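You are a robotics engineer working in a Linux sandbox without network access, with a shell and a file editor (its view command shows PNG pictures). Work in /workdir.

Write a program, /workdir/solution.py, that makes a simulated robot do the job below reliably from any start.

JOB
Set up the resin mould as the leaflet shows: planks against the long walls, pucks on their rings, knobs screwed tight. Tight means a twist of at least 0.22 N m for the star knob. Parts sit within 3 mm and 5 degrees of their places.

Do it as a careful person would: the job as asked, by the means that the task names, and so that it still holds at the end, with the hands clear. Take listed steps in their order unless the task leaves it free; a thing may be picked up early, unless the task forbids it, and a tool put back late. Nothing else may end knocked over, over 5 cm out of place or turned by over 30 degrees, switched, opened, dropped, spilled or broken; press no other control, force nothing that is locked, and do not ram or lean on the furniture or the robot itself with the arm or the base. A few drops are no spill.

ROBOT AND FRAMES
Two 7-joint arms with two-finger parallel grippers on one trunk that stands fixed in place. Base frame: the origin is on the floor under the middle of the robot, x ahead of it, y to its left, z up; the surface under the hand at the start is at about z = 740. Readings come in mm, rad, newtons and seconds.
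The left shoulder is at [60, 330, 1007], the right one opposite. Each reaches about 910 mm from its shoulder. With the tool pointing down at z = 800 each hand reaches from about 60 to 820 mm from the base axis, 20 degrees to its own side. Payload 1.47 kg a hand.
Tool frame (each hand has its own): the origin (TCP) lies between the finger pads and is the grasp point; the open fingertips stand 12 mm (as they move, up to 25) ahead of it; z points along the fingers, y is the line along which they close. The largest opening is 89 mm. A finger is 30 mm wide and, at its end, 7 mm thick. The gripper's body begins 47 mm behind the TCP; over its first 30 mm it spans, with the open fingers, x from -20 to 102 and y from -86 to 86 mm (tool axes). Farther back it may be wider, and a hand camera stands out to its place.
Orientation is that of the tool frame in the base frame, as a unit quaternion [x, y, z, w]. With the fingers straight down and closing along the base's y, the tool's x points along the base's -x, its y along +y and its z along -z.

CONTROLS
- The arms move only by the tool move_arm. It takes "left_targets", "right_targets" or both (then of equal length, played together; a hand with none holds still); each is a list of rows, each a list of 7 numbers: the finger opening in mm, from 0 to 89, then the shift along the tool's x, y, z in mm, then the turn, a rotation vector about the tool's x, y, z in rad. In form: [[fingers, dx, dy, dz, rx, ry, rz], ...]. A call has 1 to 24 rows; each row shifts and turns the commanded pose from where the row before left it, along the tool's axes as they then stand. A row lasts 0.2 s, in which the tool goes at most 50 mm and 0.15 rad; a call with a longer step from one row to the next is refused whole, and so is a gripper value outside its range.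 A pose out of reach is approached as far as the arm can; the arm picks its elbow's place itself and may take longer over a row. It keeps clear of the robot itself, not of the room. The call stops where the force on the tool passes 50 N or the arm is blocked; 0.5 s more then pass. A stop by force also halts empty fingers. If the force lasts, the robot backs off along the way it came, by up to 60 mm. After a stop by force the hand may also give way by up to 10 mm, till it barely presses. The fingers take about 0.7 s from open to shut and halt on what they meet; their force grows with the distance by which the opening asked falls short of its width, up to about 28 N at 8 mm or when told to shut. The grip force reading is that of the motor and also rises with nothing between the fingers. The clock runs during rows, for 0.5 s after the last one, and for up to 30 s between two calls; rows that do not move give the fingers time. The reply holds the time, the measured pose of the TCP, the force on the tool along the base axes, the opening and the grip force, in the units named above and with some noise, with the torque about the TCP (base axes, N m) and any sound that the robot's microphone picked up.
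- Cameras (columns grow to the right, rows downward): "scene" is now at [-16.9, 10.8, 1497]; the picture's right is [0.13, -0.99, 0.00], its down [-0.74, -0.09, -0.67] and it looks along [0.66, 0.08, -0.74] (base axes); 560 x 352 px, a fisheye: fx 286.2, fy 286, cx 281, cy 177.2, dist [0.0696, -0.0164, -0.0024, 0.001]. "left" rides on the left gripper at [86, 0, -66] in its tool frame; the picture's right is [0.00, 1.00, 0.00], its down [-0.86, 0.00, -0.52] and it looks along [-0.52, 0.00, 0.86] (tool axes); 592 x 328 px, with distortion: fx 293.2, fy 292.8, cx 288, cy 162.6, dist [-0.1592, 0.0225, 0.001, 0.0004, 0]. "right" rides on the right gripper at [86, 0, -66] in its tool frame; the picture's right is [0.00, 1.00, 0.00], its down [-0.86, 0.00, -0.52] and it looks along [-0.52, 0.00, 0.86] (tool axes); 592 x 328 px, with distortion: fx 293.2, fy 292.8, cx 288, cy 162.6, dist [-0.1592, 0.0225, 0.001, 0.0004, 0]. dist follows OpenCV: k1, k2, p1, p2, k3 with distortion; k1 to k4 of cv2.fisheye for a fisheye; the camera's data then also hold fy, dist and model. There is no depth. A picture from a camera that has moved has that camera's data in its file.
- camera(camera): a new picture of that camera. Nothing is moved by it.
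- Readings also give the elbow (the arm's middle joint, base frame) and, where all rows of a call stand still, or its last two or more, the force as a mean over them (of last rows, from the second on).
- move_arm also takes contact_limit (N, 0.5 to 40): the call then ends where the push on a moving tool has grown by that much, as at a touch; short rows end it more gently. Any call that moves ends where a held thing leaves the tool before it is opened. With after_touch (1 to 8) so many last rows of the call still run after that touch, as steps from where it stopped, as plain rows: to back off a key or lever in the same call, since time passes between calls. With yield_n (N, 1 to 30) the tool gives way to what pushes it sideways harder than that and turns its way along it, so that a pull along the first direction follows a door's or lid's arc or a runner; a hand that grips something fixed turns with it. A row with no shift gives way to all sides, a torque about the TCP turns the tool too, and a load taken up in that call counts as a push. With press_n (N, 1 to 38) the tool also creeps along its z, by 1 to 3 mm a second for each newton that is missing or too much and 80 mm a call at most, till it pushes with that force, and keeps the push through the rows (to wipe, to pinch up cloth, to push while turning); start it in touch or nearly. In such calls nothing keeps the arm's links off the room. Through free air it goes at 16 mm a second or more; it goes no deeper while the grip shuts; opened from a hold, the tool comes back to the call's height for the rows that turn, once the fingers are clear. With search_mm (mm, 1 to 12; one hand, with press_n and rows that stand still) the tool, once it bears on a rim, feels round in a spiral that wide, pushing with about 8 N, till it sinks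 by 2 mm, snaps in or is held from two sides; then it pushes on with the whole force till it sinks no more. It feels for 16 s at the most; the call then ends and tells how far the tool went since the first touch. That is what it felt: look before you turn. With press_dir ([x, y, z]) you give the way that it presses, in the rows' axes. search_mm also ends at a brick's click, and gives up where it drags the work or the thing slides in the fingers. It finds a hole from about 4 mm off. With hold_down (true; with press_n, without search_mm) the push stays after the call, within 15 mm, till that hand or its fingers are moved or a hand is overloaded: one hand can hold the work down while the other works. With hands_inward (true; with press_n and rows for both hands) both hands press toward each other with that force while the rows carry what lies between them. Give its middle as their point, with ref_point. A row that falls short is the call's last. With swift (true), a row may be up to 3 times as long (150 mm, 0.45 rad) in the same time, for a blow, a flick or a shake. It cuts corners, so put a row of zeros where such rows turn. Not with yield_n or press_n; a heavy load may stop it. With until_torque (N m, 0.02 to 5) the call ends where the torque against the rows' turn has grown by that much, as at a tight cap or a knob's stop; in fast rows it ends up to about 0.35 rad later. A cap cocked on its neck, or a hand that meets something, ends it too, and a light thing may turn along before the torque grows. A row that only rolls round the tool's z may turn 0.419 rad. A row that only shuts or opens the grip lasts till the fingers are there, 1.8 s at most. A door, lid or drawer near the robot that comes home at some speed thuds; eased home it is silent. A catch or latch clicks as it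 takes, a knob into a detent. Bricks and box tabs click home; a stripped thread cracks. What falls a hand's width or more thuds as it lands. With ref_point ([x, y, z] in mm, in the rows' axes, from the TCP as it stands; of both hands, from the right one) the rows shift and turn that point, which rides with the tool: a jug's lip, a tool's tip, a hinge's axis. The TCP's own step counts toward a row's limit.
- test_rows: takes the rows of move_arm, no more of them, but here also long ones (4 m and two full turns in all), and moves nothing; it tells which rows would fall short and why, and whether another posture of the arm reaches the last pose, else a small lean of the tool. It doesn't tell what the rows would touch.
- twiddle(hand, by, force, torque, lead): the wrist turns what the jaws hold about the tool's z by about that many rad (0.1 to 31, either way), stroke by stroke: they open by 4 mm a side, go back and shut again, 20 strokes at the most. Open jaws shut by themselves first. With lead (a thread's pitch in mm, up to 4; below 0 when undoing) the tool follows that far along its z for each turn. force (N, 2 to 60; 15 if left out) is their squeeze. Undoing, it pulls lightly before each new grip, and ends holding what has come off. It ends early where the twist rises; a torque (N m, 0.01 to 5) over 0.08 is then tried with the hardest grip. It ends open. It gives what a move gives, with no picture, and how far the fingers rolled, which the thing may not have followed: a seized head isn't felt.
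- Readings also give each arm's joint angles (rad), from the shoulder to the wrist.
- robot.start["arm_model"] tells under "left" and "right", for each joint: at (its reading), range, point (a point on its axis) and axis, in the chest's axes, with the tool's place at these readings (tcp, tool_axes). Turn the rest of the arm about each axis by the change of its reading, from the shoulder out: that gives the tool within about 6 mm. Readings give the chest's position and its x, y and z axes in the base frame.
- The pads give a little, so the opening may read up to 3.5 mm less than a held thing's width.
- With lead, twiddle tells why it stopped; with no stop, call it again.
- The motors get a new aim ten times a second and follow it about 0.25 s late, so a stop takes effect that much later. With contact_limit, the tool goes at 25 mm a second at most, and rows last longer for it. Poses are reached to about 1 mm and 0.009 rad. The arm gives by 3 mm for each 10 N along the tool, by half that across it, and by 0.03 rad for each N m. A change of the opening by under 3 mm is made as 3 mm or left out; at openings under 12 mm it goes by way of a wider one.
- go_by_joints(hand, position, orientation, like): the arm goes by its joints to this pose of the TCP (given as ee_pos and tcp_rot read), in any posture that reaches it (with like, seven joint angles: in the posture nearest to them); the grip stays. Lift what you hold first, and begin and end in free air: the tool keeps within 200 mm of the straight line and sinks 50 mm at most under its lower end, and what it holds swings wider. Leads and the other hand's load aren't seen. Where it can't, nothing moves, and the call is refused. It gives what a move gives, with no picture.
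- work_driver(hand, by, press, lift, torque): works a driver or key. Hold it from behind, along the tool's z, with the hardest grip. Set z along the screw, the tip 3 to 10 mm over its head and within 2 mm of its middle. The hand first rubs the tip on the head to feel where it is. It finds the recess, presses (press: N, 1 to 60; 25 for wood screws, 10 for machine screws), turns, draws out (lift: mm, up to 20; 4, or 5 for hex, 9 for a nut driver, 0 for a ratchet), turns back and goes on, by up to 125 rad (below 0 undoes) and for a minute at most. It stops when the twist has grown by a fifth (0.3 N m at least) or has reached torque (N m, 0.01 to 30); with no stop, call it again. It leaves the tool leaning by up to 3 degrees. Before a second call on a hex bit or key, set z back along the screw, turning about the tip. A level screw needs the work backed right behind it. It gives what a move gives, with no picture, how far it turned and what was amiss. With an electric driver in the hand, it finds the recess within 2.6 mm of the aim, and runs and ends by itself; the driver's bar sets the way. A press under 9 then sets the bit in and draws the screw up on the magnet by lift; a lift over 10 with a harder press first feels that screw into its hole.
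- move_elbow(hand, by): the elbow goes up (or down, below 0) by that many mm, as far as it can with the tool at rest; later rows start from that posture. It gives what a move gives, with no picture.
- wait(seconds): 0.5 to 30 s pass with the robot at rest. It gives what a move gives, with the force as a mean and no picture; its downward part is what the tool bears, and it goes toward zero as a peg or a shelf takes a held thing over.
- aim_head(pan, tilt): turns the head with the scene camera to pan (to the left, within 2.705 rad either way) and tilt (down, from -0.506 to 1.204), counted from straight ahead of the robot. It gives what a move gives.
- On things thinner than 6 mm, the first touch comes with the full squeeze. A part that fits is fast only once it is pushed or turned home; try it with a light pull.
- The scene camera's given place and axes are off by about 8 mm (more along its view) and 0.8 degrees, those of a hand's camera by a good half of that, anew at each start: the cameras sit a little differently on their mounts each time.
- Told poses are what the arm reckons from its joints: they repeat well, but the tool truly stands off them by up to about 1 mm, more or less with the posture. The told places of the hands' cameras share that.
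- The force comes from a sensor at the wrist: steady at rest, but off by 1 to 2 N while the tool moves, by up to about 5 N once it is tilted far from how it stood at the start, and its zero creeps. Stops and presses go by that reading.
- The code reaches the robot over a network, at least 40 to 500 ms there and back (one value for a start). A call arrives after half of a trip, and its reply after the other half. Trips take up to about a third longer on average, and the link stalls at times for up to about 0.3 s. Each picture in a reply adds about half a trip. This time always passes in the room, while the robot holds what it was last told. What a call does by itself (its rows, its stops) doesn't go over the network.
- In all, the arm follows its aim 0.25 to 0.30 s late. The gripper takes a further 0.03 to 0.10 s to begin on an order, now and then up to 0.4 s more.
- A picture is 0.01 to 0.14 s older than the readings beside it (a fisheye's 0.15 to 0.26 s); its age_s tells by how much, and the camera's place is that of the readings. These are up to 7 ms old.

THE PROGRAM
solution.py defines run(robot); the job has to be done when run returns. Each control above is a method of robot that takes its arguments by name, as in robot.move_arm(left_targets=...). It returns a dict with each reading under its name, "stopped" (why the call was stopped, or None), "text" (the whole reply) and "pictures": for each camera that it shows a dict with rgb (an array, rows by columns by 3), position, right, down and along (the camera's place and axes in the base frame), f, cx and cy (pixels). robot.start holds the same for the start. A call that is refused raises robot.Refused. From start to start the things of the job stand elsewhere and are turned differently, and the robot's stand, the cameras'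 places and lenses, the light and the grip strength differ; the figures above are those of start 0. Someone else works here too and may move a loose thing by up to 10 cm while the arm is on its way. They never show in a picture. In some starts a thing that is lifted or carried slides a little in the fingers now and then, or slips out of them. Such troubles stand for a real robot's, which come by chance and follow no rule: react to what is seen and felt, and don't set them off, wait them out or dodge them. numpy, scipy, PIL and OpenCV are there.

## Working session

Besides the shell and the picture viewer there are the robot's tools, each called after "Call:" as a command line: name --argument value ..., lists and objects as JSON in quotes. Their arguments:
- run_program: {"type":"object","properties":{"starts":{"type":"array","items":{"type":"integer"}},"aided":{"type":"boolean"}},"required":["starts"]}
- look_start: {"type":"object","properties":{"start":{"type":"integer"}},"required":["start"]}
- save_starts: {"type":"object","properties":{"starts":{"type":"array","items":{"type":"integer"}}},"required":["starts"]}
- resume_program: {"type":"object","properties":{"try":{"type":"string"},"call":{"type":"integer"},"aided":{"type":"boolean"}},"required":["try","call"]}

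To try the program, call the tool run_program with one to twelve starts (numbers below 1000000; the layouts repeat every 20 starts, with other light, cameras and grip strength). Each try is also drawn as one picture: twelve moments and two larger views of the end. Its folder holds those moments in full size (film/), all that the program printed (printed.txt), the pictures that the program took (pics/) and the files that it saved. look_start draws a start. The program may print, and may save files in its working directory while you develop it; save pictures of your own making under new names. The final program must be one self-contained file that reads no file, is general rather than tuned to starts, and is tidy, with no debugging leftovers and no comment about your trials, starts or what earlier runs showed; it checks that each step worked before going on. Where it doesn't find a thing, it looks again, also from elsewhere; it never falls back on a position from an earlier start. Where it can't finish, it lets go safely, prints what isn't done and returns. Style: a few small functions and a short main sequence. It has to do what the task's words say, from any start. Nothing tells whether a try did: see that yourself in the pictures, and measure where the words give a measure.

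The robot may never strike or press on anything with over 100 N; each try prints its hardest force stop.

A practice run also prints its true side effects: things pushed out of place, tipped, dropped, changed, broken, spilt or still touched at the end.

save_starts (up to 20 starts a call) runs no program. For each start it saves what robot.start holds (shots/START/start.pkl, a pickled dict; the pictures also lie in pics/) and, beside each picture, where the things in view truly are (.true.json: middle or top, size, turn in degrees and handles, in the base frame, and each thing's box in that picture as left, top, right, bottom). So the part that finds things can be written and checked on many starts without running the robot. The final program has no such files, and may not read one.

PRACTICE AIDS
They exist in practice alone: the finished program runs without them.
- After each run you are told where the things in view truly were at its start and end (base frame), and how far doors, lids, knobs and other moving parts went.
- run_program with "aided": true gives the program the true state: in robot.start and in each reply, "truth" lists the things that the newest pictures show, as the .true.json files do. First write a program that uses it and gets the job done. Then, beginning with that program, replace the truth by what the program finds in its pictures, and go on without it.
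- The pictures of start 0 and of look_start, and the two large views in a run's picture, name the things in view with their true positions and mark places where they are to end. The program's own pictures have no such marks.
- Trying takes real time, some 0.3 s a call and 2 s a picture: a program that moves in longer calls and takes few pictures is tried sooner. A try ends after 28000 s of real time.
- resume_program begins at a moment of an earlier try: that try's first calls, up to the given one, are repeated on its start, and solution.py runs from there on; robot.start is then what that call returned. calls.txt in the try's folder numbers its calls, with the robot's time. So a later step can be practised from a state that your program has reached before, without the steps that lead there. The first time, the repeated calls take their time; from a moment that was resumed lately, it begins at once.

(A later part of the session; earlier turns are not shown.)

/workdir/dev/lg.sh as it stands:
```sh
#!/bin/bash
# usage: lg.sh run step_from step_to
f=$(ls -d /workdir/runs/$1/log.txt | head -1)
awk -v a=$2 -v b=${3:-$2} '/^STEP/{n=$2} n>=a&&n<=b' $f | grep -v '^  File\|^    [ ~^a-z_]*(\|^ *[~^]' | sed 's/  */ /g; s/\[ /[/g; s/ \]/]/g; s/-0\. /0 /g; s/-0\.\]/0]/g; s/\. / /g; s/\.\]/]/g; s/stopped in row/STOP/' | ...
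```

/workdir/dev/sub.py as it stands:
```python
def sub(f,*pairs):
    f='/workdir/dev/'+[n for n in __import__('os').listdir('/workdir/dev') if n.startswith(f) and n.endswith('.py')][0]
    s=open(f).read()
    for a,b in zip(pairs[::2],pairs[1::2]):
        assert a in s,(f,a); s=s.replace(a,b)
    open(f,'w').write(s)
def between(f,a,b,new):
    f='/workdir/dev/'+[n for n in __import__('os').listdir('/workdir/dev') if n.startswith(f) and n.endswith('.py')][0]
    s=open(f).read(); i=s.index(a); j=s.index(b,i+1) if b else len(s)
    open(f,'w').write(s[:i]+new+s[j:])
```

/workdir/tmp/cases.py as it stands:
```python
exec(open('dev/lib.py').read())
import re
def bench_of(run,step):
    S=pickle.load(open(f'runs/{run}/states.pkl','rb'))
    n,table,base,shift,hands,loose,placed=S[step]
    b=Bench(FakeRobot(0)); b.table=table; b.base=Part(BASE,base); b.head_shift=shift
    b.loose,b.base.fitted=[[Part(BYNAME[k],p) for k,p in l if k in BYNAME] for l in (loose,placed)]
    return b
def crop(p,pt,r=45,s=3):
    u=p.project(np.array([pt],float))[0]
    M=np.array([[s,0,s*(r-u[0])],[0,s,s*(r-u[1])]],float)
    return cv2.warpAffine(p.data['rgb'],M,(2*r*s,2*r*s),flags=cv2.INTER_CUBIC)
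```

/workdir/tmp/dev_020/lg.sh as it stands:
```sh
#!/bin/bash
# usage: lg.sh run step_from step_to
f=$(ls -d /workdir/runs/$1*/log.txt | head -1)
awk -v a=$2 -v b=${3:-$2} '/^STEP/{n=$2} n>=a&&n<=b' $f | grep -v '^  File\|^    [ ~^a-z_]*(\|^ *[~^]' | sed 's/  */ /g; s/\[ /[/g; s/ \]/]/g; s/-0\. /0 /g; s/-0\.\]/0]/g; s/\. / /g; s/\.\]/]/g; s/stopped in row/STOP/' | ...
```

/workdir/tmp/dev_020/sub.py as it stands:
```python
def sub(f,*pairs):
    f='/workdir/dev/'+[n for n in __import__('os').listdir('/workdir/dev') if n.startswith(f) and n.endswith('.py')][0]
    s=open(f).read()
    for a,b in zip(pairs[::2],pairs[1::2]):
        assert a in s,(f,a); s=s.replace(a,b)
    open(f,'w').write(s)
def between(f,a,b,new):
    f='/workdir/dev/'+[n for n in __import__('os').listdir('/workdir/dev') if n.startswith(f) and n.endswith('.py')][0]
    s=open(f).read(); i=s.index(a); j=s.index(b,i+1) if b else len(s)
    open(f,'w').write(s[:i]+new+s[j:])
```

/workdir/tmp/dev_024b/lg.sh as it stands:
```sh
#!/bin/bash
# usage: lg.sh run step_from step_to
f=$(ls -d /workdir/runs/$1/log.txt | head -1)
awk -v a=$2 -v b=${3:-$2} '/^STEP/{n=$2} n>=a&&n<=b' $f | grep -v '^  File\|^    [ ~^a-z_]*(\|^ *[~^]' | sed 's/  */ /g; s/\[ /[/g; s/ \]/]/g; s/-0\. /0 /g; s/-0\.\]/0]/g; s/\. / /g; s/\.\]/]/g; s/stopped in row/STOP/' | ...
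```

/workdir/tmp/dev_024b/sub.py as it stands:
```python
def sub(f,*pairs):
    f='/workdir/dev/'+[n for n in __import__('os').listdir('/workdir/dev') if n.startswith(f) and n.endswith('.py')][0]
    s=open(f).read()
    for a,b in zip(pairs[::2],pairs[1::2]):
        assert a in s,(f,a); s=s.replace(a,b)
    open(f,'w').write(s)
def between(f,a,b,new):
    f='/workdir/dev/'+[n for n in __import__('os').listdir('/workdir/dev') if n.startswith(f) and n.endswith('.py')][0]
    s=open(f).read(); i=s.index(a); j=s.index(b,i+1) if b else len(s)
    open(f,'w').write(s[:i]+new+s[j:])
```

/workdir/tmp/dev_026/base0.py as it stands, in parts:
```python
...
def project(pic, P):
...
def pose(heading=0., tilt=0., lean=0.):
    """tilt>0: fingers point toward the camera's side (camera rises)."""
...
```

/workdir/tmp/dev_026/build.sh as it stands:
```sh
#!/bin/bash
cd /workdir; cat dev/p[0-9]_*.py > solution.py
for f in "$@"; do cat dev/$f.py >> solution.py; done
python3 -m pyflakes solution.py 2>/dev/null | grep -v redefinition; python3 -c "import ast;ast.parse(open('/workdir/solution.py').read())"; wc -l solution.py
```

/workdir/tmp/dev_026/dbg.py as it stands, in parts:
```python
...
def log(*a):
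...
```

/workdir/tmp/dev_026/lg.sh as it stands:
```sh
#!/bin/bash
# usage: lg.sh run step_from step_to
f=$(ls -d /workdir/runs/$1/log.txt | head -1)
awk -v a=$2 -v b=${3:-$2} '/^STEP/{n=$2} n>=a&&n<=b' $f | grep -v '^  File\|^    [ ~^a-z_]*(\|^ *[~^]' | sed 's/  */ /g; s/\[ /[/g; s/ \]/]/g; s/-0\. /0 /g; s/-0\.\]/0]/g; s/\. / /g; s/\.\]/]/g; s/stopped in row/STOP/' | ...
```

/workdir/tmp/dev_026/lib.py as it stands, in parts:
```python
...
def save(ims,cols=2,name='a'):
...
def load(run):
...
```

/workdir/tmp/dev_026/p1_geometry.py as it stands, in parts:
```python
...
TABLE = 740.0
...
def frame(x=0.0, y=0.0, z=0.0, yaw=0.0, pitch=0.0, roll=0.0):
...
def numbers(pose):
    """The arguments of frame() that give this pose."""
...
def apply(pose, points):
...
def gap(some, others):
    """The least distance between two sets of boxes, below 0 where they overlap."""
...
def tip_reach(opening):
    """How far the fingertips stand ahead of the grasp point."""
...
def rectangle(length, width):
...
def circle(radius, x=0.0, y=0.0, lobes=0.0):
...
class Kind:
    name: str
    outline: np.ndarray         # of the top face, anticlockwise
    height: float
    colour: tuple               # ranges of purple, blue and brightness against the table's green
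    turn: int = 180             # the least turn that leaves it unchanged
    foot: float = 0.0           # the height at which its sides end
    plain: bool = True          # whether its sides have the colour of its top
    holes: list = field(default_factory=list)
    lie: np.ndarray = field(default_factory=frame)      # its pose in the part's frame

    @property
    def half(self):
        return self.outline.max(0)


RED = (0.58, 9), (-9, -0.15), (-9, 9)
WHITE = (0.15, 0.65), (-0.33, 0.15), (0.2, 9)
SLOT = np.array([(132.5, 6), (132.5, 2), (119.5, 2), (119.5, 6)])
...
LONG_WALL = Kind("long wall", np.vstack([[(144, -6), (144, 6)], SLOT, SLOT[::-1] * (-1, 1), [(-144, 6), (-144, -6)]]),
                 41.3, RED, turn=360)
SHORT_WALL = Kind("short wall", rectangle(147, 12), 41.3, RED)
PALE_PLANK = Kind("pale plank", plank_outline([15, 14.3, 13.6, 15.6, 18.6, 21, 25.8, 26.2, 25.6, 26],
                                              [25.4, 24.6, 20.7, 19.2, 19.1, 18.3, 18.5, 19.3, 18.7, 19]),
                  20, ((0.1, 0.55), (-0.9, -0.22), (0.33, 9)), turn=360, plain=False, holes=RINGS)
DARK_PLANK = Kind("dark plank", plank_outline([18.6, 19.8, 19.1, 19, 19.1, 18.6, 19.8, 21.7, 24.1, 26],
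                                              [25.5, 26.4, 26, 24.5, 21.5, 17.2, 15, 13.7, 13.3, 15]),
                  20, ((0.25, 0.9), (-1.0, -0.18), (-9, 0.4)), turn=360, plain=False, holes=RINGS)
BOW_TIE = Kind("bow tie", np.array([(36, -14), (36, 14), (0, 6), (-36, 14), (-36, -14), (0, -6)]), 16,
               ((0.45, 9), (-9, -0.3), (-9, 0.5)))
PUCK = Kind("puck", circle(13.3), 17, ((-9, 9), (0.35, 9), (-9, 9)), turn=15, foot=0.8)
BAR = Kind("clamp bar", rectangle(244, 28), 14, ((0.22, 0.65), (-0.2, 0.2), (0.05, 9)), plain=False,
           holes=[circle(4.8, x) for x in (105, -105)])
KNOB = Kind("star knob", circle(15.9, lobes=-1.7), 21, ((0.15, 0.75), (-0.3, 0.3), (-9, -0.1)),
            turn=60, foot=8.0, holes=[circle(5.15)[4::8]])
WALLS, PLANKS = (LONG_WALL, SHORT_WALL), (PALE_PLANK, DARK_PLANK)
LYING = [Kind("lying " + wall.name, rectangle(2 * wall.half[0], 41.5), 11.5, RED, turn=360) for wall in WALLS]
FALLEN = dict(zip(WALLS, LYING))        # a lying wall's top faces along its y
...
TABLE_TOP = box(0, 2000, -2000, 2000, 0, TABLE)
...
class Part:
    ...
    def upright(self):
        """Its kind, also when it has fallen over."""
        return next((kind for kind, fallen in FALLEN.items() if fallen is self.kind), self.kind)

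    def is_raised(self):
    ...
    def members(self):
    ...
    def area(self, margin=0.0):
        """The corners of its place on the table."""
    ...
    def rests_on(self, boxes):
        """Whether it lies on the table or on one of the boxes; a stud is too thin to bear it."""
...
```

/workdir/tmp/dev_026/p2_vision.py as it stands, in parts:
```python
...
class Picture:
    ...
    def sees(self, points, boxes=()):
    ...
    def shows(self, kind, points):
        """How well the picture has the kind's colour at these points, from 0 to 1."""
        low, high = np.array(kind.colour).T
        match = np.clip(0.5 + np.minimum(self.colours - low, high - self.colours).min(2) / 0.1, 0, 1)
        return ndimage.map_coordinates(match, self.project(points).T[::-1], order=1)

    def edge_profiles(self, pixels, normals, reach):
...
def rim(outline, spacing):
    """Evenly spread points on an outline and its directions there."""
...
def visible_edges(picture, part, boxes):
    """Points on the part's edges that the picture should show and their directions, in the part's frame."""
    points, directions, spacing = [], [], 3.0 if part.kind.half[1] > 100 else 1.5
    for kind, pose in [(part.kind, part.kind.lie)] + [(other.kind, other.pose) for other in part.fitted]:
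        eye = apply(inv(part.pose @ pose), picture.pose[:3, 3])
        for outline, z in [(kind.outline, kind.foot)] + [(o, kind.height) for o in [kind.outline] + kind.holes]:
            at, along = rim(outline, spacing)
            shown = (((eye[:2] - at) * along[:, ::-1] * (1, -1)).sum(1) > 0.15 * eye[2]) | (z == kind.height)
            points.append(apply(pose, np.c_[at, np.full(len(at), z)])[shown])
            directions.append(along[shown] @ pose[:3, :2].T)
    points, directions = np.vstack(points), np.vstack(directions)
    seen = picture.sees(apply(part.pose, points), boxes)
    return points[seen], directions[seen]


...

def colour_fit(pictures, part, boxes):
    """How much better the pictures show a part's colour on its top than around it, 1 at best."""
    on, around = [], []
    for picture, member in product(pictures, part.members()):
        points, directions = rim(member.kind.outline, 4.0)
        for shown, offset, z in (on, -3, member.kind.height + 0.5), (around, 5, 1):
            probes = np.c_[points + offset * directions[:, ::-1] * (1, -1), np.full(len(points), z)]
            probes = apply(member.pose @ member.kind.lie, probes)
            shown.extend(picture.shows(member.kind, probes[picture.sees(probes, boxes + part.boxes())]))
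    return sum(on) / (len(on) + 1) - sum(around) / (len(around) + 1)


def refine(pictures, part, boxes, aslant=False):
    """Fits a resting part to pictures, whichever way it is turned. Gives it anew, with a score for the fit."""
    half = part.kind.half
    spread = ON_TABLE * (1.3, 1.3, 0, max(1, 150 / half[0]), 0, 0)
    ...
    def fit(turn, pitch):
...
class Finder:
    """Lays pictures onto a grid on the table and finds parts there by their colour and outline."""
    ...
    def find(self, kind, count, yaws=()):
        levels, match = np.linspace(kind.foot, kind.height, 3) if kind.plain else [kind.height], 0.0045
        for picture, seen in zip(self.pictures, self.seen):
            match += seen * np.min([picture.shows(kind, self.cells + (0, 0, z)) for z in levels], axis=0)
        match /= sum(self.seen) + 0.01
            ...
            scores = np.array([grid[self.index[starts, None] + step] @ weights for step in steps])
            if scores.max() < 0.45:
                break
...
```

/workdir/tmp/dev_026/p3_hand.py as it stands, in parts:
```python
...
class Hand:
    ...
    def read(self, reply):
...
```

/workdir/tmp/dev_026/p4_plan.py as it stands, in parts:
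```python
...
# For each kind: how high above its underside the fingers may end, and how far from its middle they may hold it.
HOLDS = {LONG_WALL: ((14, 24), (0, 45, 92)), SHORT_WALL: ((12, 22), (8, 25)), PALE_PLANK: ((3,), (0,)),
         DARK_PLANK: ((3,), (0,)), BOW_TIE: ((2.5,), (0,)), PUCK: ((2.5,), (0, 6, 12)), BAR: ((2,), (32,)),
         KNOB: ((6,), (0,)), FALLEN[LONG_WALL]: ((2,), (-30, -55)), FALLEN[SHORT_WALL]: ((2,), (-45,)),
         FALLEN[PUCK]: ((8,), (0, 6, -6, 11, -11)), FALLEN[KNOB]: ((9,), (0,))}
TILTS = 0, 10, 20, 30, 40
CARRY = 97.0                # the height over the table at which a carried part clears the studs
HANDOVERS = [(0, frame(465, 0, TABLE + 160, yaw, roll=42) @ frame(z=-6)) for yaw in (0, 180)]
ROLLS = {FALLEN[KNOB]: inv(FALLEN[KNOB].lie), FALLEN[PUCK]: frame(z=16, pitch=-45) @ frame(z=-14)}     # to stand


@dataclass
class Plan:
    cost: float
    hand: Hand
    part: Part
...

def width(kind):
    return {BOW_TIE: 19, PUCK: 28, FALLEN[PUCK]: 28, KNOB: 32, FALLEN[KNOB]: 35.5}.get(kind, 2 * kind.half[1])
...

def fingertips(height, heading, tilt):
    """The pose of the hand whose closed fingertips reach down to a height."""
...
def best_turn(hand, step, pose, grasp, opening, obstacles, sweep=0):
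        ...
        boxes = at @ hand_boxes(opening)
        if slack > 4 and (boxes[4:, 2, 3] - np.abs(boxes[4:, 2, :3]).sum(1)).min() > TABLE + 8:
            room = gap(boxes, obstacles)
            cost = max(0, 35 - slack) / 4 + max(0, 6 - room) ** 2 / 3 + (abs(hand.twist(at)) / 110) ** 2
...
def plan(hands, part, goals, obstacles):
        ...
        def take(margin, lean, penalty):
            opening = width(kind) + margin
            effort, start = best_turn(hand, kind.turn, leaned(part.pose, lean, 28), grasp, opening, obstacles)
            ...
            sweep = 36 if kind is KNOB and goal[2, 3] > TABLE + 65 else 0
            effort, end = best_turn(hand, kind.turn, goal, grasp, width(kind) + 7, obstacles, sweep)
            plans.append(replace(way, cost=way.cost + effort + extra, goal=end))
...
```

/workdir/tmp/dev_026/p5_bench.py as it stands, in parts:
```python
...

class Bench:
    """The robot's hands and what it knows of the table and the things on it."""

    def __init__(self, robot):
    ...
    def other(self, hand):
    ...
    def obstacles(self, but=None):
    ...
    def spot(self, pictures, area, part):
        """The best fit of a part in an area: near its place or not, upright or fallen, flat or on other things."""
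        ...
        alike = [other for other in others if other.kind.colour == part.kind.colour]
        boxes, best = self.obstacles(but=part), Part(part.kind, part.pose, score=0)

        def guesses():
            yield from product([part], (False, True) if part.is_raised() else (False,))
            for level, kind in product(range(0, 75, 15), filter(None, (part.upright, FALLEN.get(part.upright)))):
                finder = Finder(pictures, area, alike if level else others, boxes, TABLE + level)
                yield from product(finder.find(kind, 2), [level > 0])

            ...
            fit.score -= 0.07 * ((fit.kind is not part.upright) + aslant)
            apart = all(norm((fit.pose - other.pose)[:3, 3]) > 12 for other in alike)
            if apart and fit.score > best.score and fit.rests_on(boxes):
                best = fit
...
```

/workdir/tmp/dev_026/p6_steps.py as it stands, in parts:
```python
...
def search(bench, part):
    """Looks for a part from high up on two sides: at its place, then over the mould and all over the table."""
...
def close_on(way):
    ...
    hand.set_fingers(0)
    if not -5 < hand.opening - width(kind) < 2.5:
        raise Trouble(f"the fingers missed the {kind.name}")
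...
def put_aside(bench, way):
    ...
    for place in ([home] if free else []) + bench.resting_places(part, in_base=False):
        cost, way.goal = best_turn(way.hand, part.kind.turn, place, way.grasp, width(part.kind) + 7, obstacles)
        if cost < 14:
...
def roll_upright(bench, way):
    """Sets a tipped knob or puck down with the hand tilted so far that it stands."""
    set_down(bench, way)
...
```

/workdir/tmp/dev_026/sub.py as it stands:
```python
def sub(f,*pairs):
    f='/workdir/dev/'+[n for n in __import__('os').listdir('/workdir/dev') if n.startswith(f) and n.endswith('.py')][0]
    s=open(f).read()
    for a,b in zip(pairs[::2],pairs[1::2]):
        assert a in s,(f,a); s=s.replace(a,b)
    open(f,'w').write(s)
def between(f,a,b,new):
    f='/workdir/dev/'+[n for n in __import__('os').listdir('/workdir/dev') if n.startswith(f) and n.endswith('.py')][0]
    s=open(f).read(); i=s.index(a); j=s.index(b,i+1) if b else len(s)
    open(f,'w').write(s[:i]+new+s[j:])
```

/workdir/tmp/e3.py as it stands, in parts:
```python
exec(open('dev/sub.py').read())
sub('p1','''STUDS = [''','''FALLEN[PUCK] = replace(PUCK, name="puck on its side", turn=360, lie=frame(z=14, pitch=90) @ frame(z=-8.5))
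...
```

View /workdir/tmp/a.png

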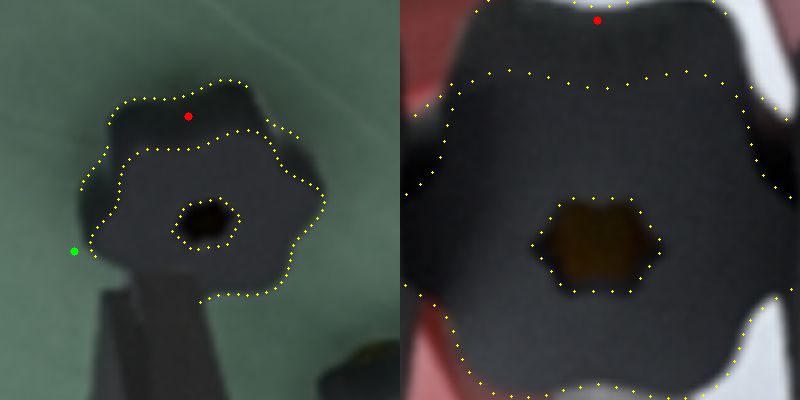

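```bash
cd /workdir; cat > tmp/e.py <<'E'
exec(open('dev/sub.py').read())
between('p1','LYING = [','STUDS =','''LYING = [Kind("lying " + wall.name, rectangle(2 * wall.half[0], 41.5), 11.5, RED, turn=360, stands_as=wall)
         for wall in WALLS]         # a lying wall's top faces along its y
PUCK_ON_SIDE = PUCK.fallen("puck on its side", frame(z=14, pitch=90) @ frame(z=-8.5))
TIPPED_KNOB = KNOB.fallen("tipped star knob", frame(-11, 0, 6.8, pitch=49) @ frame(yaw=30))
KNOB_ON_SIDE = KNOB.fallen("star knob on its side", frame(z=16, pitch=90) @ frame(z=-14.5, yaw=30), hub=[circle(8)])
UPTURNED_KNOB = KNOB.fallen("upturned star knob", frame(z=21, pitch=180), turn=60, hub=[circle(8), *KNOB.holes])
FALLEN = LYING + [PUCK_ON_SIDE, TIPPED_KNOB, KNOB_ON_SIDE, UPTURNED_KNOB]
''')
sub('p1','''    holes: list = field(default_factory=list)
    lie: np.ndarray = field(default_factory=frame)      # its pose in the part's frame
''','''    holes: list = field(default_factory=list)           # outlines on its top
    hub: list = field(default_factory=list)             # outlines on its underside
    lie: np.ndarray = field(default_factory=frame)      # its pose in the part's frame
    stands_as: "Kind" = None                            # what it is before it falls over
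''','''        return self.outline.max(0)
''','''        return self.outline.max(0)

    def fallen(self, name, lie, turn=360, hub=()):
        return replace(self, name=name, lie=lie, turn=turn, hub=list(hub), stands_as=self)
''','''        """Its kind, also when it has fallen over."""
        return next((kind for kind, fallen in FALLEN.items() if fallen is self.kind), self.kind)
''','''        return self.kind.stands_as or self.kind
''')
sub('p2','''        for outline, z in [(kind.outline, kind.foot)] + [(o, kind.height) for o in [kind.outline] + kind.holes]:
            at, along = rim(outline, spacing)
            shown = (((eye[:2] - at) * along[:, ::-1] * (1, -1)).sum(1) > 0.15 * eye[2]) | (z == kind.height)
''','''        tops, bottoms = product([kind.outline] + kind.holes, [kind.height]), product(kind.hub, [0])
        for outline, z in (kind.outline, kind.foot), *tops, *bottoms:
            at, along = rim(outline, spacing)
            facing = ((eye[:2] - at) * along[:, ::-1] * (1, -1)).sum(1) > 0.15 * abs(eye[2])
            shown = (facing & (outline is kind.outline or z == 0)) | ((eye[2] > z) == (z == kind.height))
''','''        for shown, offset, z in (on, -3, member.kind.height + 0.5), (around, 5, 1):
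            probes = np.c_[points + offset * directions[:, ::-1] * (1, -1), np.full(len(points), z)]
            probes = apply(member.pose @ member.kind.lie, probes)
            shown.extend(picture.shows(member.kind, probes[picture.sees(probes, boxes + part.boxes())]))
''','''        for shown, offset, z in (on, -3, member.kind.height + 0.5), (around, 5, 1):
            probes = np.c_[points + offset * directions[:, ::-1] * (1, -1), np.full(len(points), z)]
            probes = apply(member.pose @ member.kind.lie, probes)
            own = [] if shown is on and part.kind in FALLEN else part.boxes()
            shown.extend(picture.shows(member.kind, probes[picture.sees(probes, boxes + own)]))
''')
sub('p3','> 0.6:','> 0.3:')
between('p4','HOLDS =','@dataclass','''HOLDS = {LONG_WALL: ((14, 24), (0, 45, 92)), SHORT_WALL: ((12, 22), (8, 25)), PALE_PLANK: ((3,), (0,)),
         DARK_PLANK: ((3,), (0,)), BOW_TIE: ((2.5,), (0,)), PUCK: ((2.5,), (0, 6, 12)), BAR: ((2,), (32,)),
         KNOB: ((6,), (0,)), LYING[0]: ((2,), (-30, -55)), LYING[1]: ((2,), (-45,)), TIPPED_KNOB: ((9,), (0,)),
         PUCK_ON_SIDE: ((8,), (0, 6, -6, 11, -11)), KNOB_ON_SIDE: ((10,), (0, 6, -6)), UPTURNED_KNOB: ((2,), (0,))}
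WIDTHS = {BOW_TIE: 19, PUCK: 28, PUCK_ON_SIDE: 28, KNOB: 32, TIPPED_KNOB: 35.5, KNOB_ON_SIDE: 35.5, UPTURNED_KNOB: 32}
TILTS = 0, 10, 20, 30, 40
CARRY = 97.0                # the height over the table at which a carried part clears the studs
HANDOVERS = [(0, frame(465, 0, TABLE + 160, yaw, roll=42) @ frame(z=-6)) for yaw in (0, 180)]
# How a small fallen part is set down to stand, or at least to lie nearer to standing.
ROLLS = {PUCK_ON_SIDE: frame(z=16, pitch=-45) @ frame(z=-14), TIPPED_KNOB: inv(TIPPED_KNOB.lie),
         KNOB_ON_SIDE: TIPPED_KNOB.lie @ inv(KNOB_ON_SIDE.lie), UPTURNED_KNOB: frame(z=19, pitch=-85) @ frame(z=-6.5)}


''')
between('p4','def width(','def fingertips','''def width(kind, grasp=np.eye(4)):
    """How wide a part is between the fingers; one that lies on its side may also be held by its two faces."""
    return kind.height if abs(grasp[0, 1]) > 0.7 else WIDTHS.get(kind, 2 * kind.half[1])


def grasps(kind):
    """Poses of the hand on a part, each with a cost; a tilted hand reaches farther."""
    floors, offsets = HOLDS[kind]
    flips = range(0, 360, 90 if kind in (PUCK_ON_SIDE, KNOB_ON_SIDE) else 180 if kind.turn == 360 else 360)
    for flip, floor, offset, tilt in product(flips, floors, offsets, (-35,) * (kind is UPTURNED_KNOB) + TILTS):
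        middle, angle = (floor + kind.height) / 2, np.radians(abs(tilt))
        to_tip = (middle - floor - 15 * np.sin(angle)) / np.cos(angle)
        grasp = frame(yaw=flip) @ frame(offset, 0, middle, pitch=-tilt)
        grasp = grasp @ frame(z=tip_reach(width(kind, grasp)) - to_tip)
        if to_tip > -3:
            yield abs(tilt) / 10 + 0.5 * floors.index(floor) + 2 * offsets.index(offset), grasp


''')
sub('p4','''        if slack > 4 and (boxes[4:, 2, 3] - np.abs(boxes[4:, 2, :3]).sum(1)).min() > TABLE + 8:
''','''        if slack > 4 and gap(boxes[:4], [TABLE_TOP]) > 0 and gap(boxes[4:], [TABLE_TOP]) > 8:
''','opening = width(kind) + margin','opening = width(kind, grasp) + margin','width(kind) + 7','width(kind, grasp) + 7')
sub('p5','''product(range(0, 75, 15), filter(None, (part.upright, FALLEN.get(part.upright)))):''','''product(range(0, 75, 15), kinds):''',
'''        boxes, best = self.obstacles(but=part), Part(part.kind, part.pose, score=0)
''','''        kinds = [part.upright] + [kind for kind in FALLEN if kind.stands_as is part.upright]
        boxes, best = self.obstacles(but=part), Part(part.kind, part.pose, score=0)
''','''            apart = all(norm((fit.pose - other.pose)[:3, 3]) > 12 for other in alike)
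''','''            apart = all(gap(fit.boxes(), other.boxes()) > -9 for other in alike)
''')
sub('p6','hand.opening - width(kind) < 2.5','hand.opening - width(kind, way.grasp) < 2.5','width(part.kind) + 7, obstacles)','way.hand.opening + 7, obstacles)',
'''"""Sets a tipped knob or puck down with the hand tilted so far that it stands."""''','''"""Sets a fallen knob or puck down with the hand tilted so far that it rolls toward standing."""''')
E
python3 tmp/e.py; dev/build.sh; grep -n "FALLEN" dev/p*.py dev/dbg.py dev/xdrop.py | cut -c1-150
cat > tmp/t.py <<'E'
exec(open('tmp/cases.py').read())
_r=refine
V=0
def refine(*a):
    r=_r(*a)
    if r.score>0.4: print('    ',r.kind.name,numbers(r.pose).round(),round(r.score,2),r.rests_on(a[2]))
    return r
for run,pt,step in [('026_start50',(544,-4,774),14),('026_start51',(509,188,750),16),('026_start53',(569,-133,768),14),('026_start55',(501,-7,759),16),('026_start58',(383,19,768),16)]:
    P,F=load(run); b=bench_of(run,step)
    L=open(f'runs/{run}/log.txt').read()
    i=L.index('LOST',L.index(f'STEP {step} ')); n=int(re.search(r'base (\d+) ',L[i:]).group(1))
    b.loose=[p for p in b.loose if p.kind is not KNOB]
    part=Part(KNOB,frame(pt[0]+30,pt[1]+30,740)); t=time.time()
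    f=b.spot([P[n+1],P[n+2]],part.area(150),part); print(run,pt,f and (f.kind.name,numbers(f.pose).round(),round(f.score,2)),round(time.time()-t))
E
python3 tmp/t.py
```

```text
1495 solution.py
dev/p1_geometry.py:164:FALLEN = LYING + [PUCK_ON_SIDE, TIPPED_KNOB, KNOB_ON_SIDE, UPTURNED_KNOB]
dev/p2_vision.py:174:            own = [] if shown is on and part.kind in FALLEN else part.boxes()
dev/p5_bench.py:95:        kinds = [part.upright] + [kind for kind in FALLEN if kind.stands_as is part.upright]
026_start50 (544, -4, 774) None 6
026_start51 (509, 188, 750) None 4
026_start53 (569, -133, 768) None 6
     star knob [488.  26. 740.  52.   0.  -0.] 0.83 True
026_start55 (501, -7, 759) ('star knob', array([488.,  26., 740.,  52.,   0.,  -0.]), np.float64(0.83)) 1
026_start58 (383, 19, 768) None 7
```

```bash
cd /workdir; cat > tmp/kc.py <<'E'
exec(open('tmp/cases.py').read())
CASES=[]
for run,pt,step,kind,z in [('026_start50',(544,-4,774),14,KNOB_ON_SIDE,18),('026_start51',(509,188,750),16,UPTURNED_KNOB,0),('026_start53',(569,-133,768),14,KNOB,18),('026_start58',(383,19,768),16,UPTURNED_KNOB,18),('026_start55',(510,-17,750),-1,UPTURNED_KNOB,0),('026_start55',(504,19,756),-1,KNOB_ON_SIDE,0)]:
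    P,F=load(run); b=bench_of(run,16 if step<0 else step)
    L=open(f'runs/{run}/log.txt').read()
    if step>0: i=L.index('LOST',L.index(f'STEP {step} '))
    else: i=L.index('TRUE star knob [504.0, 19.0')
    n=int(re.search(r'base (\d+) ',L[i:]).group(1))
    ks=[k for k in range(n+1,len(P)-1) if P[k].hand is not None and P[k+1].hand is not None and all(P[j].sees(np.array([pt],float))[0] for j in (k,k+1))]
    b.loose=[p for p in b.loose if p.kind is not KNOB]
    CASES.append((run,pt,kind,z,b,[P[ks[0]],P[ks[0]+1]]))
E
cat > tmp/t.py <<'E'
exec(open('tmp/kc.py').read())
ims=[]
for run,pt,kind,z,b,pics in CASES:
    f=refine(pics,Part(kind,frame(pt[0],pt[1],740+z)),b.obstacles(),False)
    print(run,pt,kind.name,numbers(f.pose).round(),round(f.score,2),'colour',round(colour_fit(pics,f,b.obstacles()),2),[(k.name[:6],round(refine(pics,Part(k,frame(pt[0],pt[1],740+z)),b.obstacles()).score,2)) for k in [KNOB]+FALLEN[3:]])
    for p in pics:
        s=3; im=crop(p,pt,40,s); u0=p.project(np.array([pt],float))[0]
        Q,_=visible_edges(p,f,b.obstacles())
        for u in (p.project(apply(f.pose,Q))-u0+40)*s: cv2.circle(im,(int(u[0]),int(u[1])),0,(0,255,255),-1)
        low, high = np.array(KNOB.colour).T
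        m = np.clip(0.5 + np.minimum(p.colours - low, high - p.colours).min(2) / 0.1, 0, 1)
        q=Picture(dict(p.data,rgb=np.dstack([(m*255).astype(np.uint8)]*3)),p.pose)
        ims+=[im,crop(q,pt,40,s)]
save(ims,8)
E
python3 tmp/t.py
```

```text
026_start50 (544, -4, 774) star knob on its side [547.  -1. 758.  47.  -0.  -0.] 0.66 colour 0.75 [('star k', np.float64(0.01)), ('tipped', np.float64(0.12)), ('star k', np.float64(0.66)), ('upturn', np.float64(0.32))]
026_start51 (509, 188, 750) upturned star knob [509. 188. 740.  -2.  -0.  -0.] 0.53 colour 0.29 [('star k', np.float64(0.45)), ('tipped', np.float64(0.4)), ('star k', np.float64(0.45)), ('upturn', np.float64(0.53))]
026_start53 (569, -133, 768) star knob [ 568. -133.  758.   13.    0.   -0.] 0.91 colour 0.97 [('star k', np.float64(0.91)), ('tipped', np.float64(0.74)), ('star k', np.float64(0.44)), ('upturn', np.float64(0.36))]
026_start58 (383, 19, 768) upturned star knob [383.  19. 758.  20.  -0.   0.] 0.56 colour 0.37 [('star k', np.float64(0.24)), ('tipped', np.float64(0.28)), ('star k', np.float64(0.33)), ('upturn', np.float64(0.56))]
026_start55 (510, -17, 750) upturned star knob [510. -17. 740.  34.  -0.  -0.] 0.47 colour 0.18 [('star k', np.float64(0.3)), ('tipped', np.float64(0.27)), ('star k', np.float64(0.21)), ('upturn', np.float64(0.47))]
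026_start55 (504, 19, 756) star knob on its side [507.  15. 740. -42.  -0.   0.] 0.71 colour 0.64 [('star k', np.float64(0.22)), ('tipped', np.float64(0.32)), ('star k', np.float64(0.71)), ('upturn', np.float64(0.31))]
```

View /workdir/tmp/a.png

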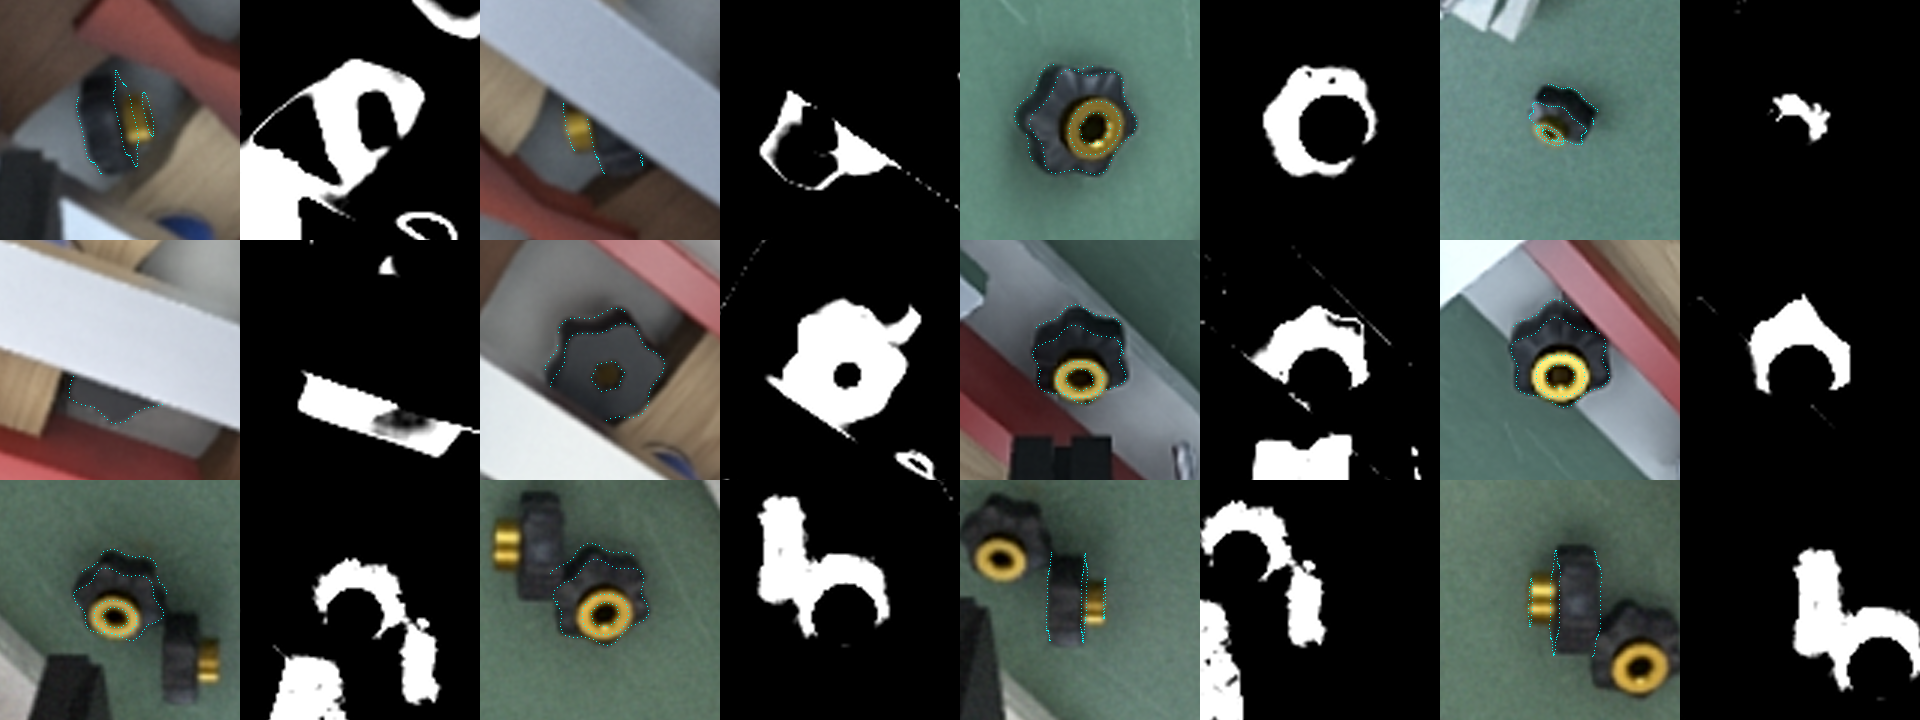

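```bash
cd /workdir; cat > tmp/e.py <<'E'
exec(open('dev/sub.py').read())
sub('p1','''    colour: tuple               # ranges of purple, blue and brightness against the table's green''','''    colour: tuple               # ranges of purple, blue and brightness against the table's green; one set or two''',
'''KNOB = Kind("star knob", circle(15.9, lobes=-1.7), 21, ((0.15, 0.75), (-0.3, 0.3), (-9, -0.1)),
            turn=60, foot=8.0, holes=[circle(5.15)[4::8]])''','''KNOB = Kind("star knob", circle(15.9, lobes=-1.7), 21, BLACK + BRASS, turn=60, foot=8.0, holes=[circle(5.15)[4::8]])''',
'''SLOT =''','''BLACK = (0.15, 0.75), (-0.3, 0.3), (-9, -0.1)
BRASS = (-9, 0.1), (-9, -0.4), (-9, 9)
SLOT =''')
sub('p2','''        low, high = np.array(kind.colour).T
        match = np.clip(0.5 + np.minimum(self.colours - low, high - self.colours).min(2) / 0.1, 0, 1)
        return ndimage.map_coordinates(match, self.project(points).T[::-1], order=1)
''','''        low, high = np.reshape(np.transpose(kind.colour), (2, -1, 1, 1, 3))
        match = np.clip(0.5 + np.minimum(self.colours - low, high - self.colours).min(3).max(0) / 0.1, 0, 1)
        return ndimage.map_coordinates(match, self.project(points).T[::-1], order=1)
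''')
E
python3 tmp/e.py
cat > tmp/t.py <<'E'
exec(open('tmp/kc.py').read())
for run,pt,kind,z,b,pics in CASES:
    print(run,pt,kind.name,[(k.name[:6],float(round(refine(pics,Part(k,frame(pt[0],pt[1],740+z)),b.obstacles()).score,2))) for k in [KNOB]+FALLEN[3:]])
    part=Part(KNOB,frame(pt[0]+30,pt[1]+30,740))
    for level in (0,15,30):
        others=b.loose+b.base.members()[1:]
        f=Finder(pics,part.area(150),[o for o in others if level==0 or o.kind is KNOB],b.obstacles(),740+level)
        print('   ',level,[((p.pose[:2,3]-pt[:2]).round().tolist(),float(round(p.score,2))) for p in f.find(KNOB,4)])
E
sed -i 's/if scores.max() < 0.45:/if scores.max() < LEAST:/' dev/p2_vision.py; sed -i '1a LEAST=0.2' tmp/t.py; python3 tmp/t.py
```

```text
026_start50 (544, -4, 774) star knob on its side [('star k', 0.12), ('tipped', 0.09), ('star k', 0.54), ('upturn', 0.46)]
    0 []
    15 [([-2.0, 0.0], 0.58)]
    30 [([4.0, -8.0], 0.5)]
026_start51 (509, 188, 750) upturned star knob [('star k', 0.54), ('tipped', 0.56), ('star k', 0.48), ('upturn', 0.61)]
    0 [([-4.0, 0.0], 0.55), ([-136.0, 112.0], 0.3), ([-116.0, -14.0], 0.3), ([-122.0, -116.0], 0.25)]
    15 [([-124.0, 108.0], 0.66), ([-116.0, -40.0], 0.28), ([-136.0, 76.0], 0.25)]
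    30 [([-122.0, 72.0], 0.63), ([-124.0, 108.0], 0.63), ([-106.0, 90.0], 0.47), ([-136.0, 40.0], 0.26)]
026_start53 (569, -133, 768) star knob [('star k', 0.91), ('tipped', 0.74), ('star k', 0.44), ('upturn', 0.36)]
    0 []
    15 [([2.0, -4.0], 0.66)]
    30 [([4.0, -2.0], 0.75)]
026_start58 (383, 19, 768) upturned star knob [('star k', 0.37), ('tipped', 0.4), ('star k', 0.37), ('upturn', 0.67)]
    0 []
    15 [([0.0, -2.0], 0.7), ([92.0, 2.0], 0.24), ([100.0, 106.0], 0.21)]
    30 [([14.0, 8.0], 0.42), ([98.0, 104.0], 0.27), ([0.0, -8.0], 0.22)]
026_start55 (510, -17, 750) upturned star knob [('star k', 0.42), ('tipped', 0.39), ('star k', 0.46), ('upturn', 0.6)]
    0 [([-70.0, 182.0], 0.69), ([-76.0, 144.0], 0.64), ([-4.0, -2.0], 0.6), ([-96.0, 112.0], 0.59)]
    15 [([-64.0, 184.0], 0.69), ([-68.0, 144.0], 0.64), ([-92.0, 156.0], 0.61), ([-90.0, 116.0], 0.65)]
    30 [([-58.0, 180.0], 0.68), ([-62.0, 142.0], 0.69), ([-96.0, 156.0], 0.68), ([-92.0, 120.0], 0.6)]
026_start55 (504, 19, 756) star knob on its side [('star k', 0.3), ('tipped', 0.37), ('star k', 0.56), ('upturn', 0.37)]
    0 [([-64.0, 150.0], 0.64), ([-70.0, 108.0], 0.64), ([2.0, -38.0], 0.6), ([-90.0, 76.0], 0.59)]
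    15 [([-60.0, 140.0], 0.63), ([-86.0, 120.0], 0.7), ([-78.0, 82.0], 0.61), ([-98.0, 36.0], 0.56)]
    30 [([-54.0, 134.0], 0.64), ([-84.0, 122.0], 0.71), ([-58.0, 98.0], 0.72), ([-84.0, 78.0], 0.61)]
```

```bash
cd /workdir; cat > tmp/e.py <<'E'
exec(open('dev/sub.py').read())
between('p2','def colour_fit','def refine','''def colour_fit(pictures, part, boxes):
    """How much better the pictures show a part's colour on it than on the ground around it, 1 at best."""
    on, around = [], []
    for picture, member in product(pictures, part.members()):
        kind, fallen = member.kind, member.kind in FALLEN
        points, directions = rim(kind.outline, 4.0)
        outward, up = directions[:, ::-1] * (1, -1), np.ones(len(points))
        inner = apply(member.pose @ kind.lie, np.c_[points - 3 * outward, up * (kind.height + 0.5 - 5 * fallen)])
        outer = apply(member.pose, np.c_[points + 5 * outward, up])
        on.extend(picture.shows(kind, inner[picture.sees(inner, boxes if fallen else boxes + part.boxes())]))
        around.extend(picture.shows(kind, outer[picture.sees(outer, boxes + part.boxes())]))
    return sum(on) / (len(on) + 1) - sum(around) / (len(around) + 1)


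''')
sub('p2','LEAST','0.45')
E
python3 tmp/e.py
cat > tmp/t.py <<'E'
exec(open('tmp/kc.py').read())
for run,pt,kind,z,b,pics in CASES:
    fs=[refine(pics,Part(k,frame(pt[0],pt[1],740+z)),b.obstacles()) for k in [KNOB]+FALLEN[3:]]
    print(run,pt,kind.name,[(f.kind.name[:6],float(round(f.score,2)),float(round(colour_fit(pics,f,b.obstacles()),2))) for f in fs])
    part=Part(KNOB,frame(pt[0]+30,pt[1]+30,740)); t=time.time()
    area=cv2.intersectConvexConvex(np.float32(part.area(150)), b.table)[1][:,0]
    f=b.spot(pics,area,part); print('    ->',f and (f.kind.name,numbers(f.pose).round(),round(f.score,2)),round(time.time()-t))
E
python3 tmp/t.py
```

```text
026_start50 (544, -4, 774) star knob on its side [('star k', 0.12, -0.15), ('tipped', 0.19, -0.11), ('star k', 0.56, 0.54), ('upturn', 0.24, 0.02)]
    -> ('star knob on its side', array([ 549.,    2.,  757., -138.,    8.,    2.]), np.float64(0.69)) 18
026_start51 (509, 188, 750) upturned star knob [('star k', 0.54, 0.51), ('tipped', 0.62, 0.69), ('star k', 0.64, 0.74), ('upturn', 0.81, 0.83)]
    -> ('upturned star knob', array([509., 188., 740.,  58.,   0.,  -0.]), np.float64(0.72)) 7
026_start53 (569, -133, 768) star knob [('star k', 0.91, 0.97), ('tipped', 0.52, 0.51), ('star k', 0.52, 0.63), ('upturn', 0.64, 0.83)]
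    -> ('upturned star knob', array([ 568., -132.,  766.,    6.,   10.,    7.]), np.float64(0.6)) 23
026_start58 (383, 19, 768) upturned star knob [('star k', 0.37, 0.33), ('tipped', 0.54, 0.55), ('star k', 0.53, 0.51), ('upturn', 0.81, 0.88)]
    -> ('upturned star knob', array([383.,  19., 758.,  79.,  -1.,   0.]), np.float64(0.68)) 27
026_start55 (510, -17, 750) upturned star knob [('star k', 0.42, 0.36), ('tipped', 0.59, 0.63), ('star k', 0.45, 0.3), ('upturn', 0.77, 0.79)]
    -> ('star knob on its side', array([507.,  15., 740., -42.,  -0.,   0.]), np.float64(0.72)) 53
026_start55 (504, 19, 756) star knob on its side [('star k', 0.3, 0.09), ('tipped', 0.54, 0.54), ('star k', 0.79, 0.81), ('upturn', 0.43, 0.39)]
    -> ('star knob on its side', array([507.,  15., 740., -42.,  -0.,   0.]), np.float64(0.71)) 52
```

```bash
cd /workdir; cat > tmp/e.py <<'E'
exec(open('dev/sub.py').read())
sub('p5','product(range(0, 75, 15), kinds)','product(LEVELS, kinds)','finder.find(kind, 2), [level > 0])','finder.find(kind, 2), (False, True) if level else (False,))',
'''

class Bench:''','''
LEVELS = 0, 18, 38, 53, 69      # what a part may lie on: the table, the base, a plank, a wall or a bar


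class Bench:''')
E
python3 tmp/e.py; python3 tmp/t.py | grep -e '->'; dev/lg.sh 026_start54 5 | sed -n '/LOST/,$p' | cut -c1-150 | head -50
```

```text
    -> None 14
    -> ('upturned star knob', array([509., 188., 740.,  58.,   0.,  -0.]), np.float64(0.72)) 7
    -> None 22
    -> ('upturned star knob', array([383.,  19., 758.,  20.,  -0.,   0.]), np.float64(0.74)) 38
    -> ('star knob on its side', array([507.,  15., 740., -42.,  -0.,   0.]), np.float64(0.72)) 80
    -> ('star knob on its side', array([507.,  15., 740., -42.,  -0.,   0.]), np.float64(0.71)) 75
LOST dark_plank 13.0 279.0 123.0
TROUBLE staged drop of the dark plank
DO recover
 189 r 1 [-145.4 -544.6 260.5 -28.8 0.3 0] err [0.4 0.2 -0.2 -0.1 0.1 0] F [-0.1 -0.1 -0.1] T [1 -3 -1] w 17.9 
 190 l 1 [13.4 279.2 137 48.1 0 0] err [-0.4 0.1 -0.2 0 -0.1 0] F [0.5 0.1 1.1] T [-1 6 -1] w 0.0 
 191 l 10 [-252.9 490.4 260 40.9 0 0] err [0.7 -0.6 0 -0.1 0.1 -0.2] F [-0.1 0.3 1.1] T [-5 -1 -1] w 0.0 
TRUE dark oak plank [589.0, 345.0, 770.0] 38.0 tilt 0 rel [13 342 30]
 base 37 [-1.1 -0.3 -0.2] 0.85 0.86 True
DO search
 194 l 17 [24.2 274.7 213.4 -80.4 0 0] err [0.2 0.4 -1.3 0 0.2 -0.1] F [-0.2 0.4 0.7] T [-7 -4 -1] w 0.0 
 197 l 24 [-0.7 445.3 213.4 99.6 0 0] err [0.4 0.9 0.3 0.1 0 0.2] F [0.2 0.3 0.9] T [-5 1 -1] w 0.0 
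 refine 39 dark plank [14.9 356.2 0 44.4] moved [-0.7 -4.9 -3.9] 0.53
 refine 39 dark plank [12.6 342 20.3 44.2 0 0.1] moved [-0.8 0.6 -1] 0.76
 refine 39 dark plank [12.6 342 20.3 44.2 0 0.1] moved [-2 9 1.1] 0.77
 refine 39 dark plank [2.2 311 59.9 45.6 3.1 3.5] moved [-3.5 3.1 0.3] 0.26
STEP 5 dark plank [44 0] call 199 base [540.2 6 -6.1]
 200 l 8 [-253.3 490 260 41.1 0 0] err [-1.3 -0.1 1 0.2 0 0.1] F [-0.1 0.4 0.9] T [-8 -2 0] w 0.0 
 way left cost 3.2 grasp [0 0 25.2 0 0 0] goal [20 0 18 90 0 0] slack 55 69 64.8 True
 203 l 10 [66.4 394.3 122.2 44.2 0 0.1] err [0.9 -1 0.9 -0.1 0.2 -0.1] F [-0.1 0.2 1] T [-4 -5 -1] w 64.4 
 206 l 2 [12.7 342 122.2 44.2 0 0.1] err [0 -0.2 0.4 -0.1 0.1 -0.1] F [-0.2 0.3 0.9] T [-6 -5 1] w 64.4 
 refine 42 dark plank [12.5 342 20.3 44.1] moved [-0.1 0.1 -0.1] 0.72
 refine 42 dark plank [12 341.8 19.3 44.1 0.3 1.2] moved [-0.6 0.3 -0.1] 0.74
 refine 42 dark plank [14.8 339.4 0 44.2] moved [5 -3.8 1.1] 0.54
 refine 42 dark plank [11.9 341.9 19.4 44.1 0.3 1.7] moved [1.4 2.5 1] 0.73
 refine 42 dark plank [12 341.8 19.3 44.1 0.3 0.9] moved [-9.9 0.7 1] 0.74
 refine 42 dark plank [11.9 341.9 19.4 44.1 0.3 1.6] moved [-6.7 -1.5 1] 0.73
TROUBLE the dark plank is not where it was seen
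DO recover
 209 l 1 [12.9 341.9 137 44.1 0.1 -0.1] err [-0.4 -0.1 0.1 0 -0.1 -0.1] F [-0.3 0.4 0.6] T [-7 -5 0] w 64.4 
 210 r 1 [-142.3 -544.5 260.3 -28.7 0.4 0] err [0 0 0 0 0 0] F [0.1 0.1 0] T [-4 -1 0] w 17.9 
 211 l 9 [-253.3 490 260 41.1 0 0] err [0.9 -1.5 0.9 0.3 -0.3 0] F [-0.2 0.3 0.7] T [-6 -5 0] w 64.4 
 base 43 [-0.3 -0.1 0] 0.86 0.86 True
STEP 5 dark plank [44 0] call 213 base [539.9 6 -6.1]
TROUBLE no way to take the dark plank to its place
DO recover
 216 l 1 [-252.4 488.4 260.9 41.4 -0.3 0] err [-0.9 0.1 0.3 0 0 0] F [-0.2 0.3 0.6] T [-6 -4 0] w 64.4 
 217 r 1 [-141.8 -544.5 260.3 -28.7 0.4 0] err [0 0 0 0 0 0] F [0.2 0.1 -0.2] T [-2 1 -1] w 17.9 
 base 45 [-0.1 0 0] 0.86 0.86 True
STEP 5 dark plank [44 0] call 219 base [539.8 6 -6.1]
TROUBLE no way to take the dark plank to its place
DO recover
 222 l 1 [-253.3 488.5 261.2 41.4 -0.3 0] err [0 0 -0.1 0 0 0] F [-0.1 0.4 0.7] T [-8 -3 0] w 64.4 
 223 r 1 [-141.6 -544.5 260.3 -28.7 0.4 0] err [0.1 0 0 0 0 0] F [-0.1 0.2 -0.1] T [-4 -4 -1] w 17.9 
 base 47 [0 0 0] 0.86 0.86 True
STEP 5 dark plank [44 0] call 225 base [539.8 6 -6.1]
TROUBLE no way to take the dark plank to its place
DO recover
 228 l 1 [-253.2 488.5 261.1 41.4 -0.3 0] err [0 0 0 0 0 0] F [0.1 0.2 0.6] T [-4 -1 0] w 64.4 
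 229 r 1 [-141.6 -544.5 260.3 -28.7 0.4 0] err [0 0 0 0 0 0] F [-0.1 0.3 0] T [-5 -3 -1] w 17.9 
 base 49 [0 0 0] 0.87 0.87 True
```

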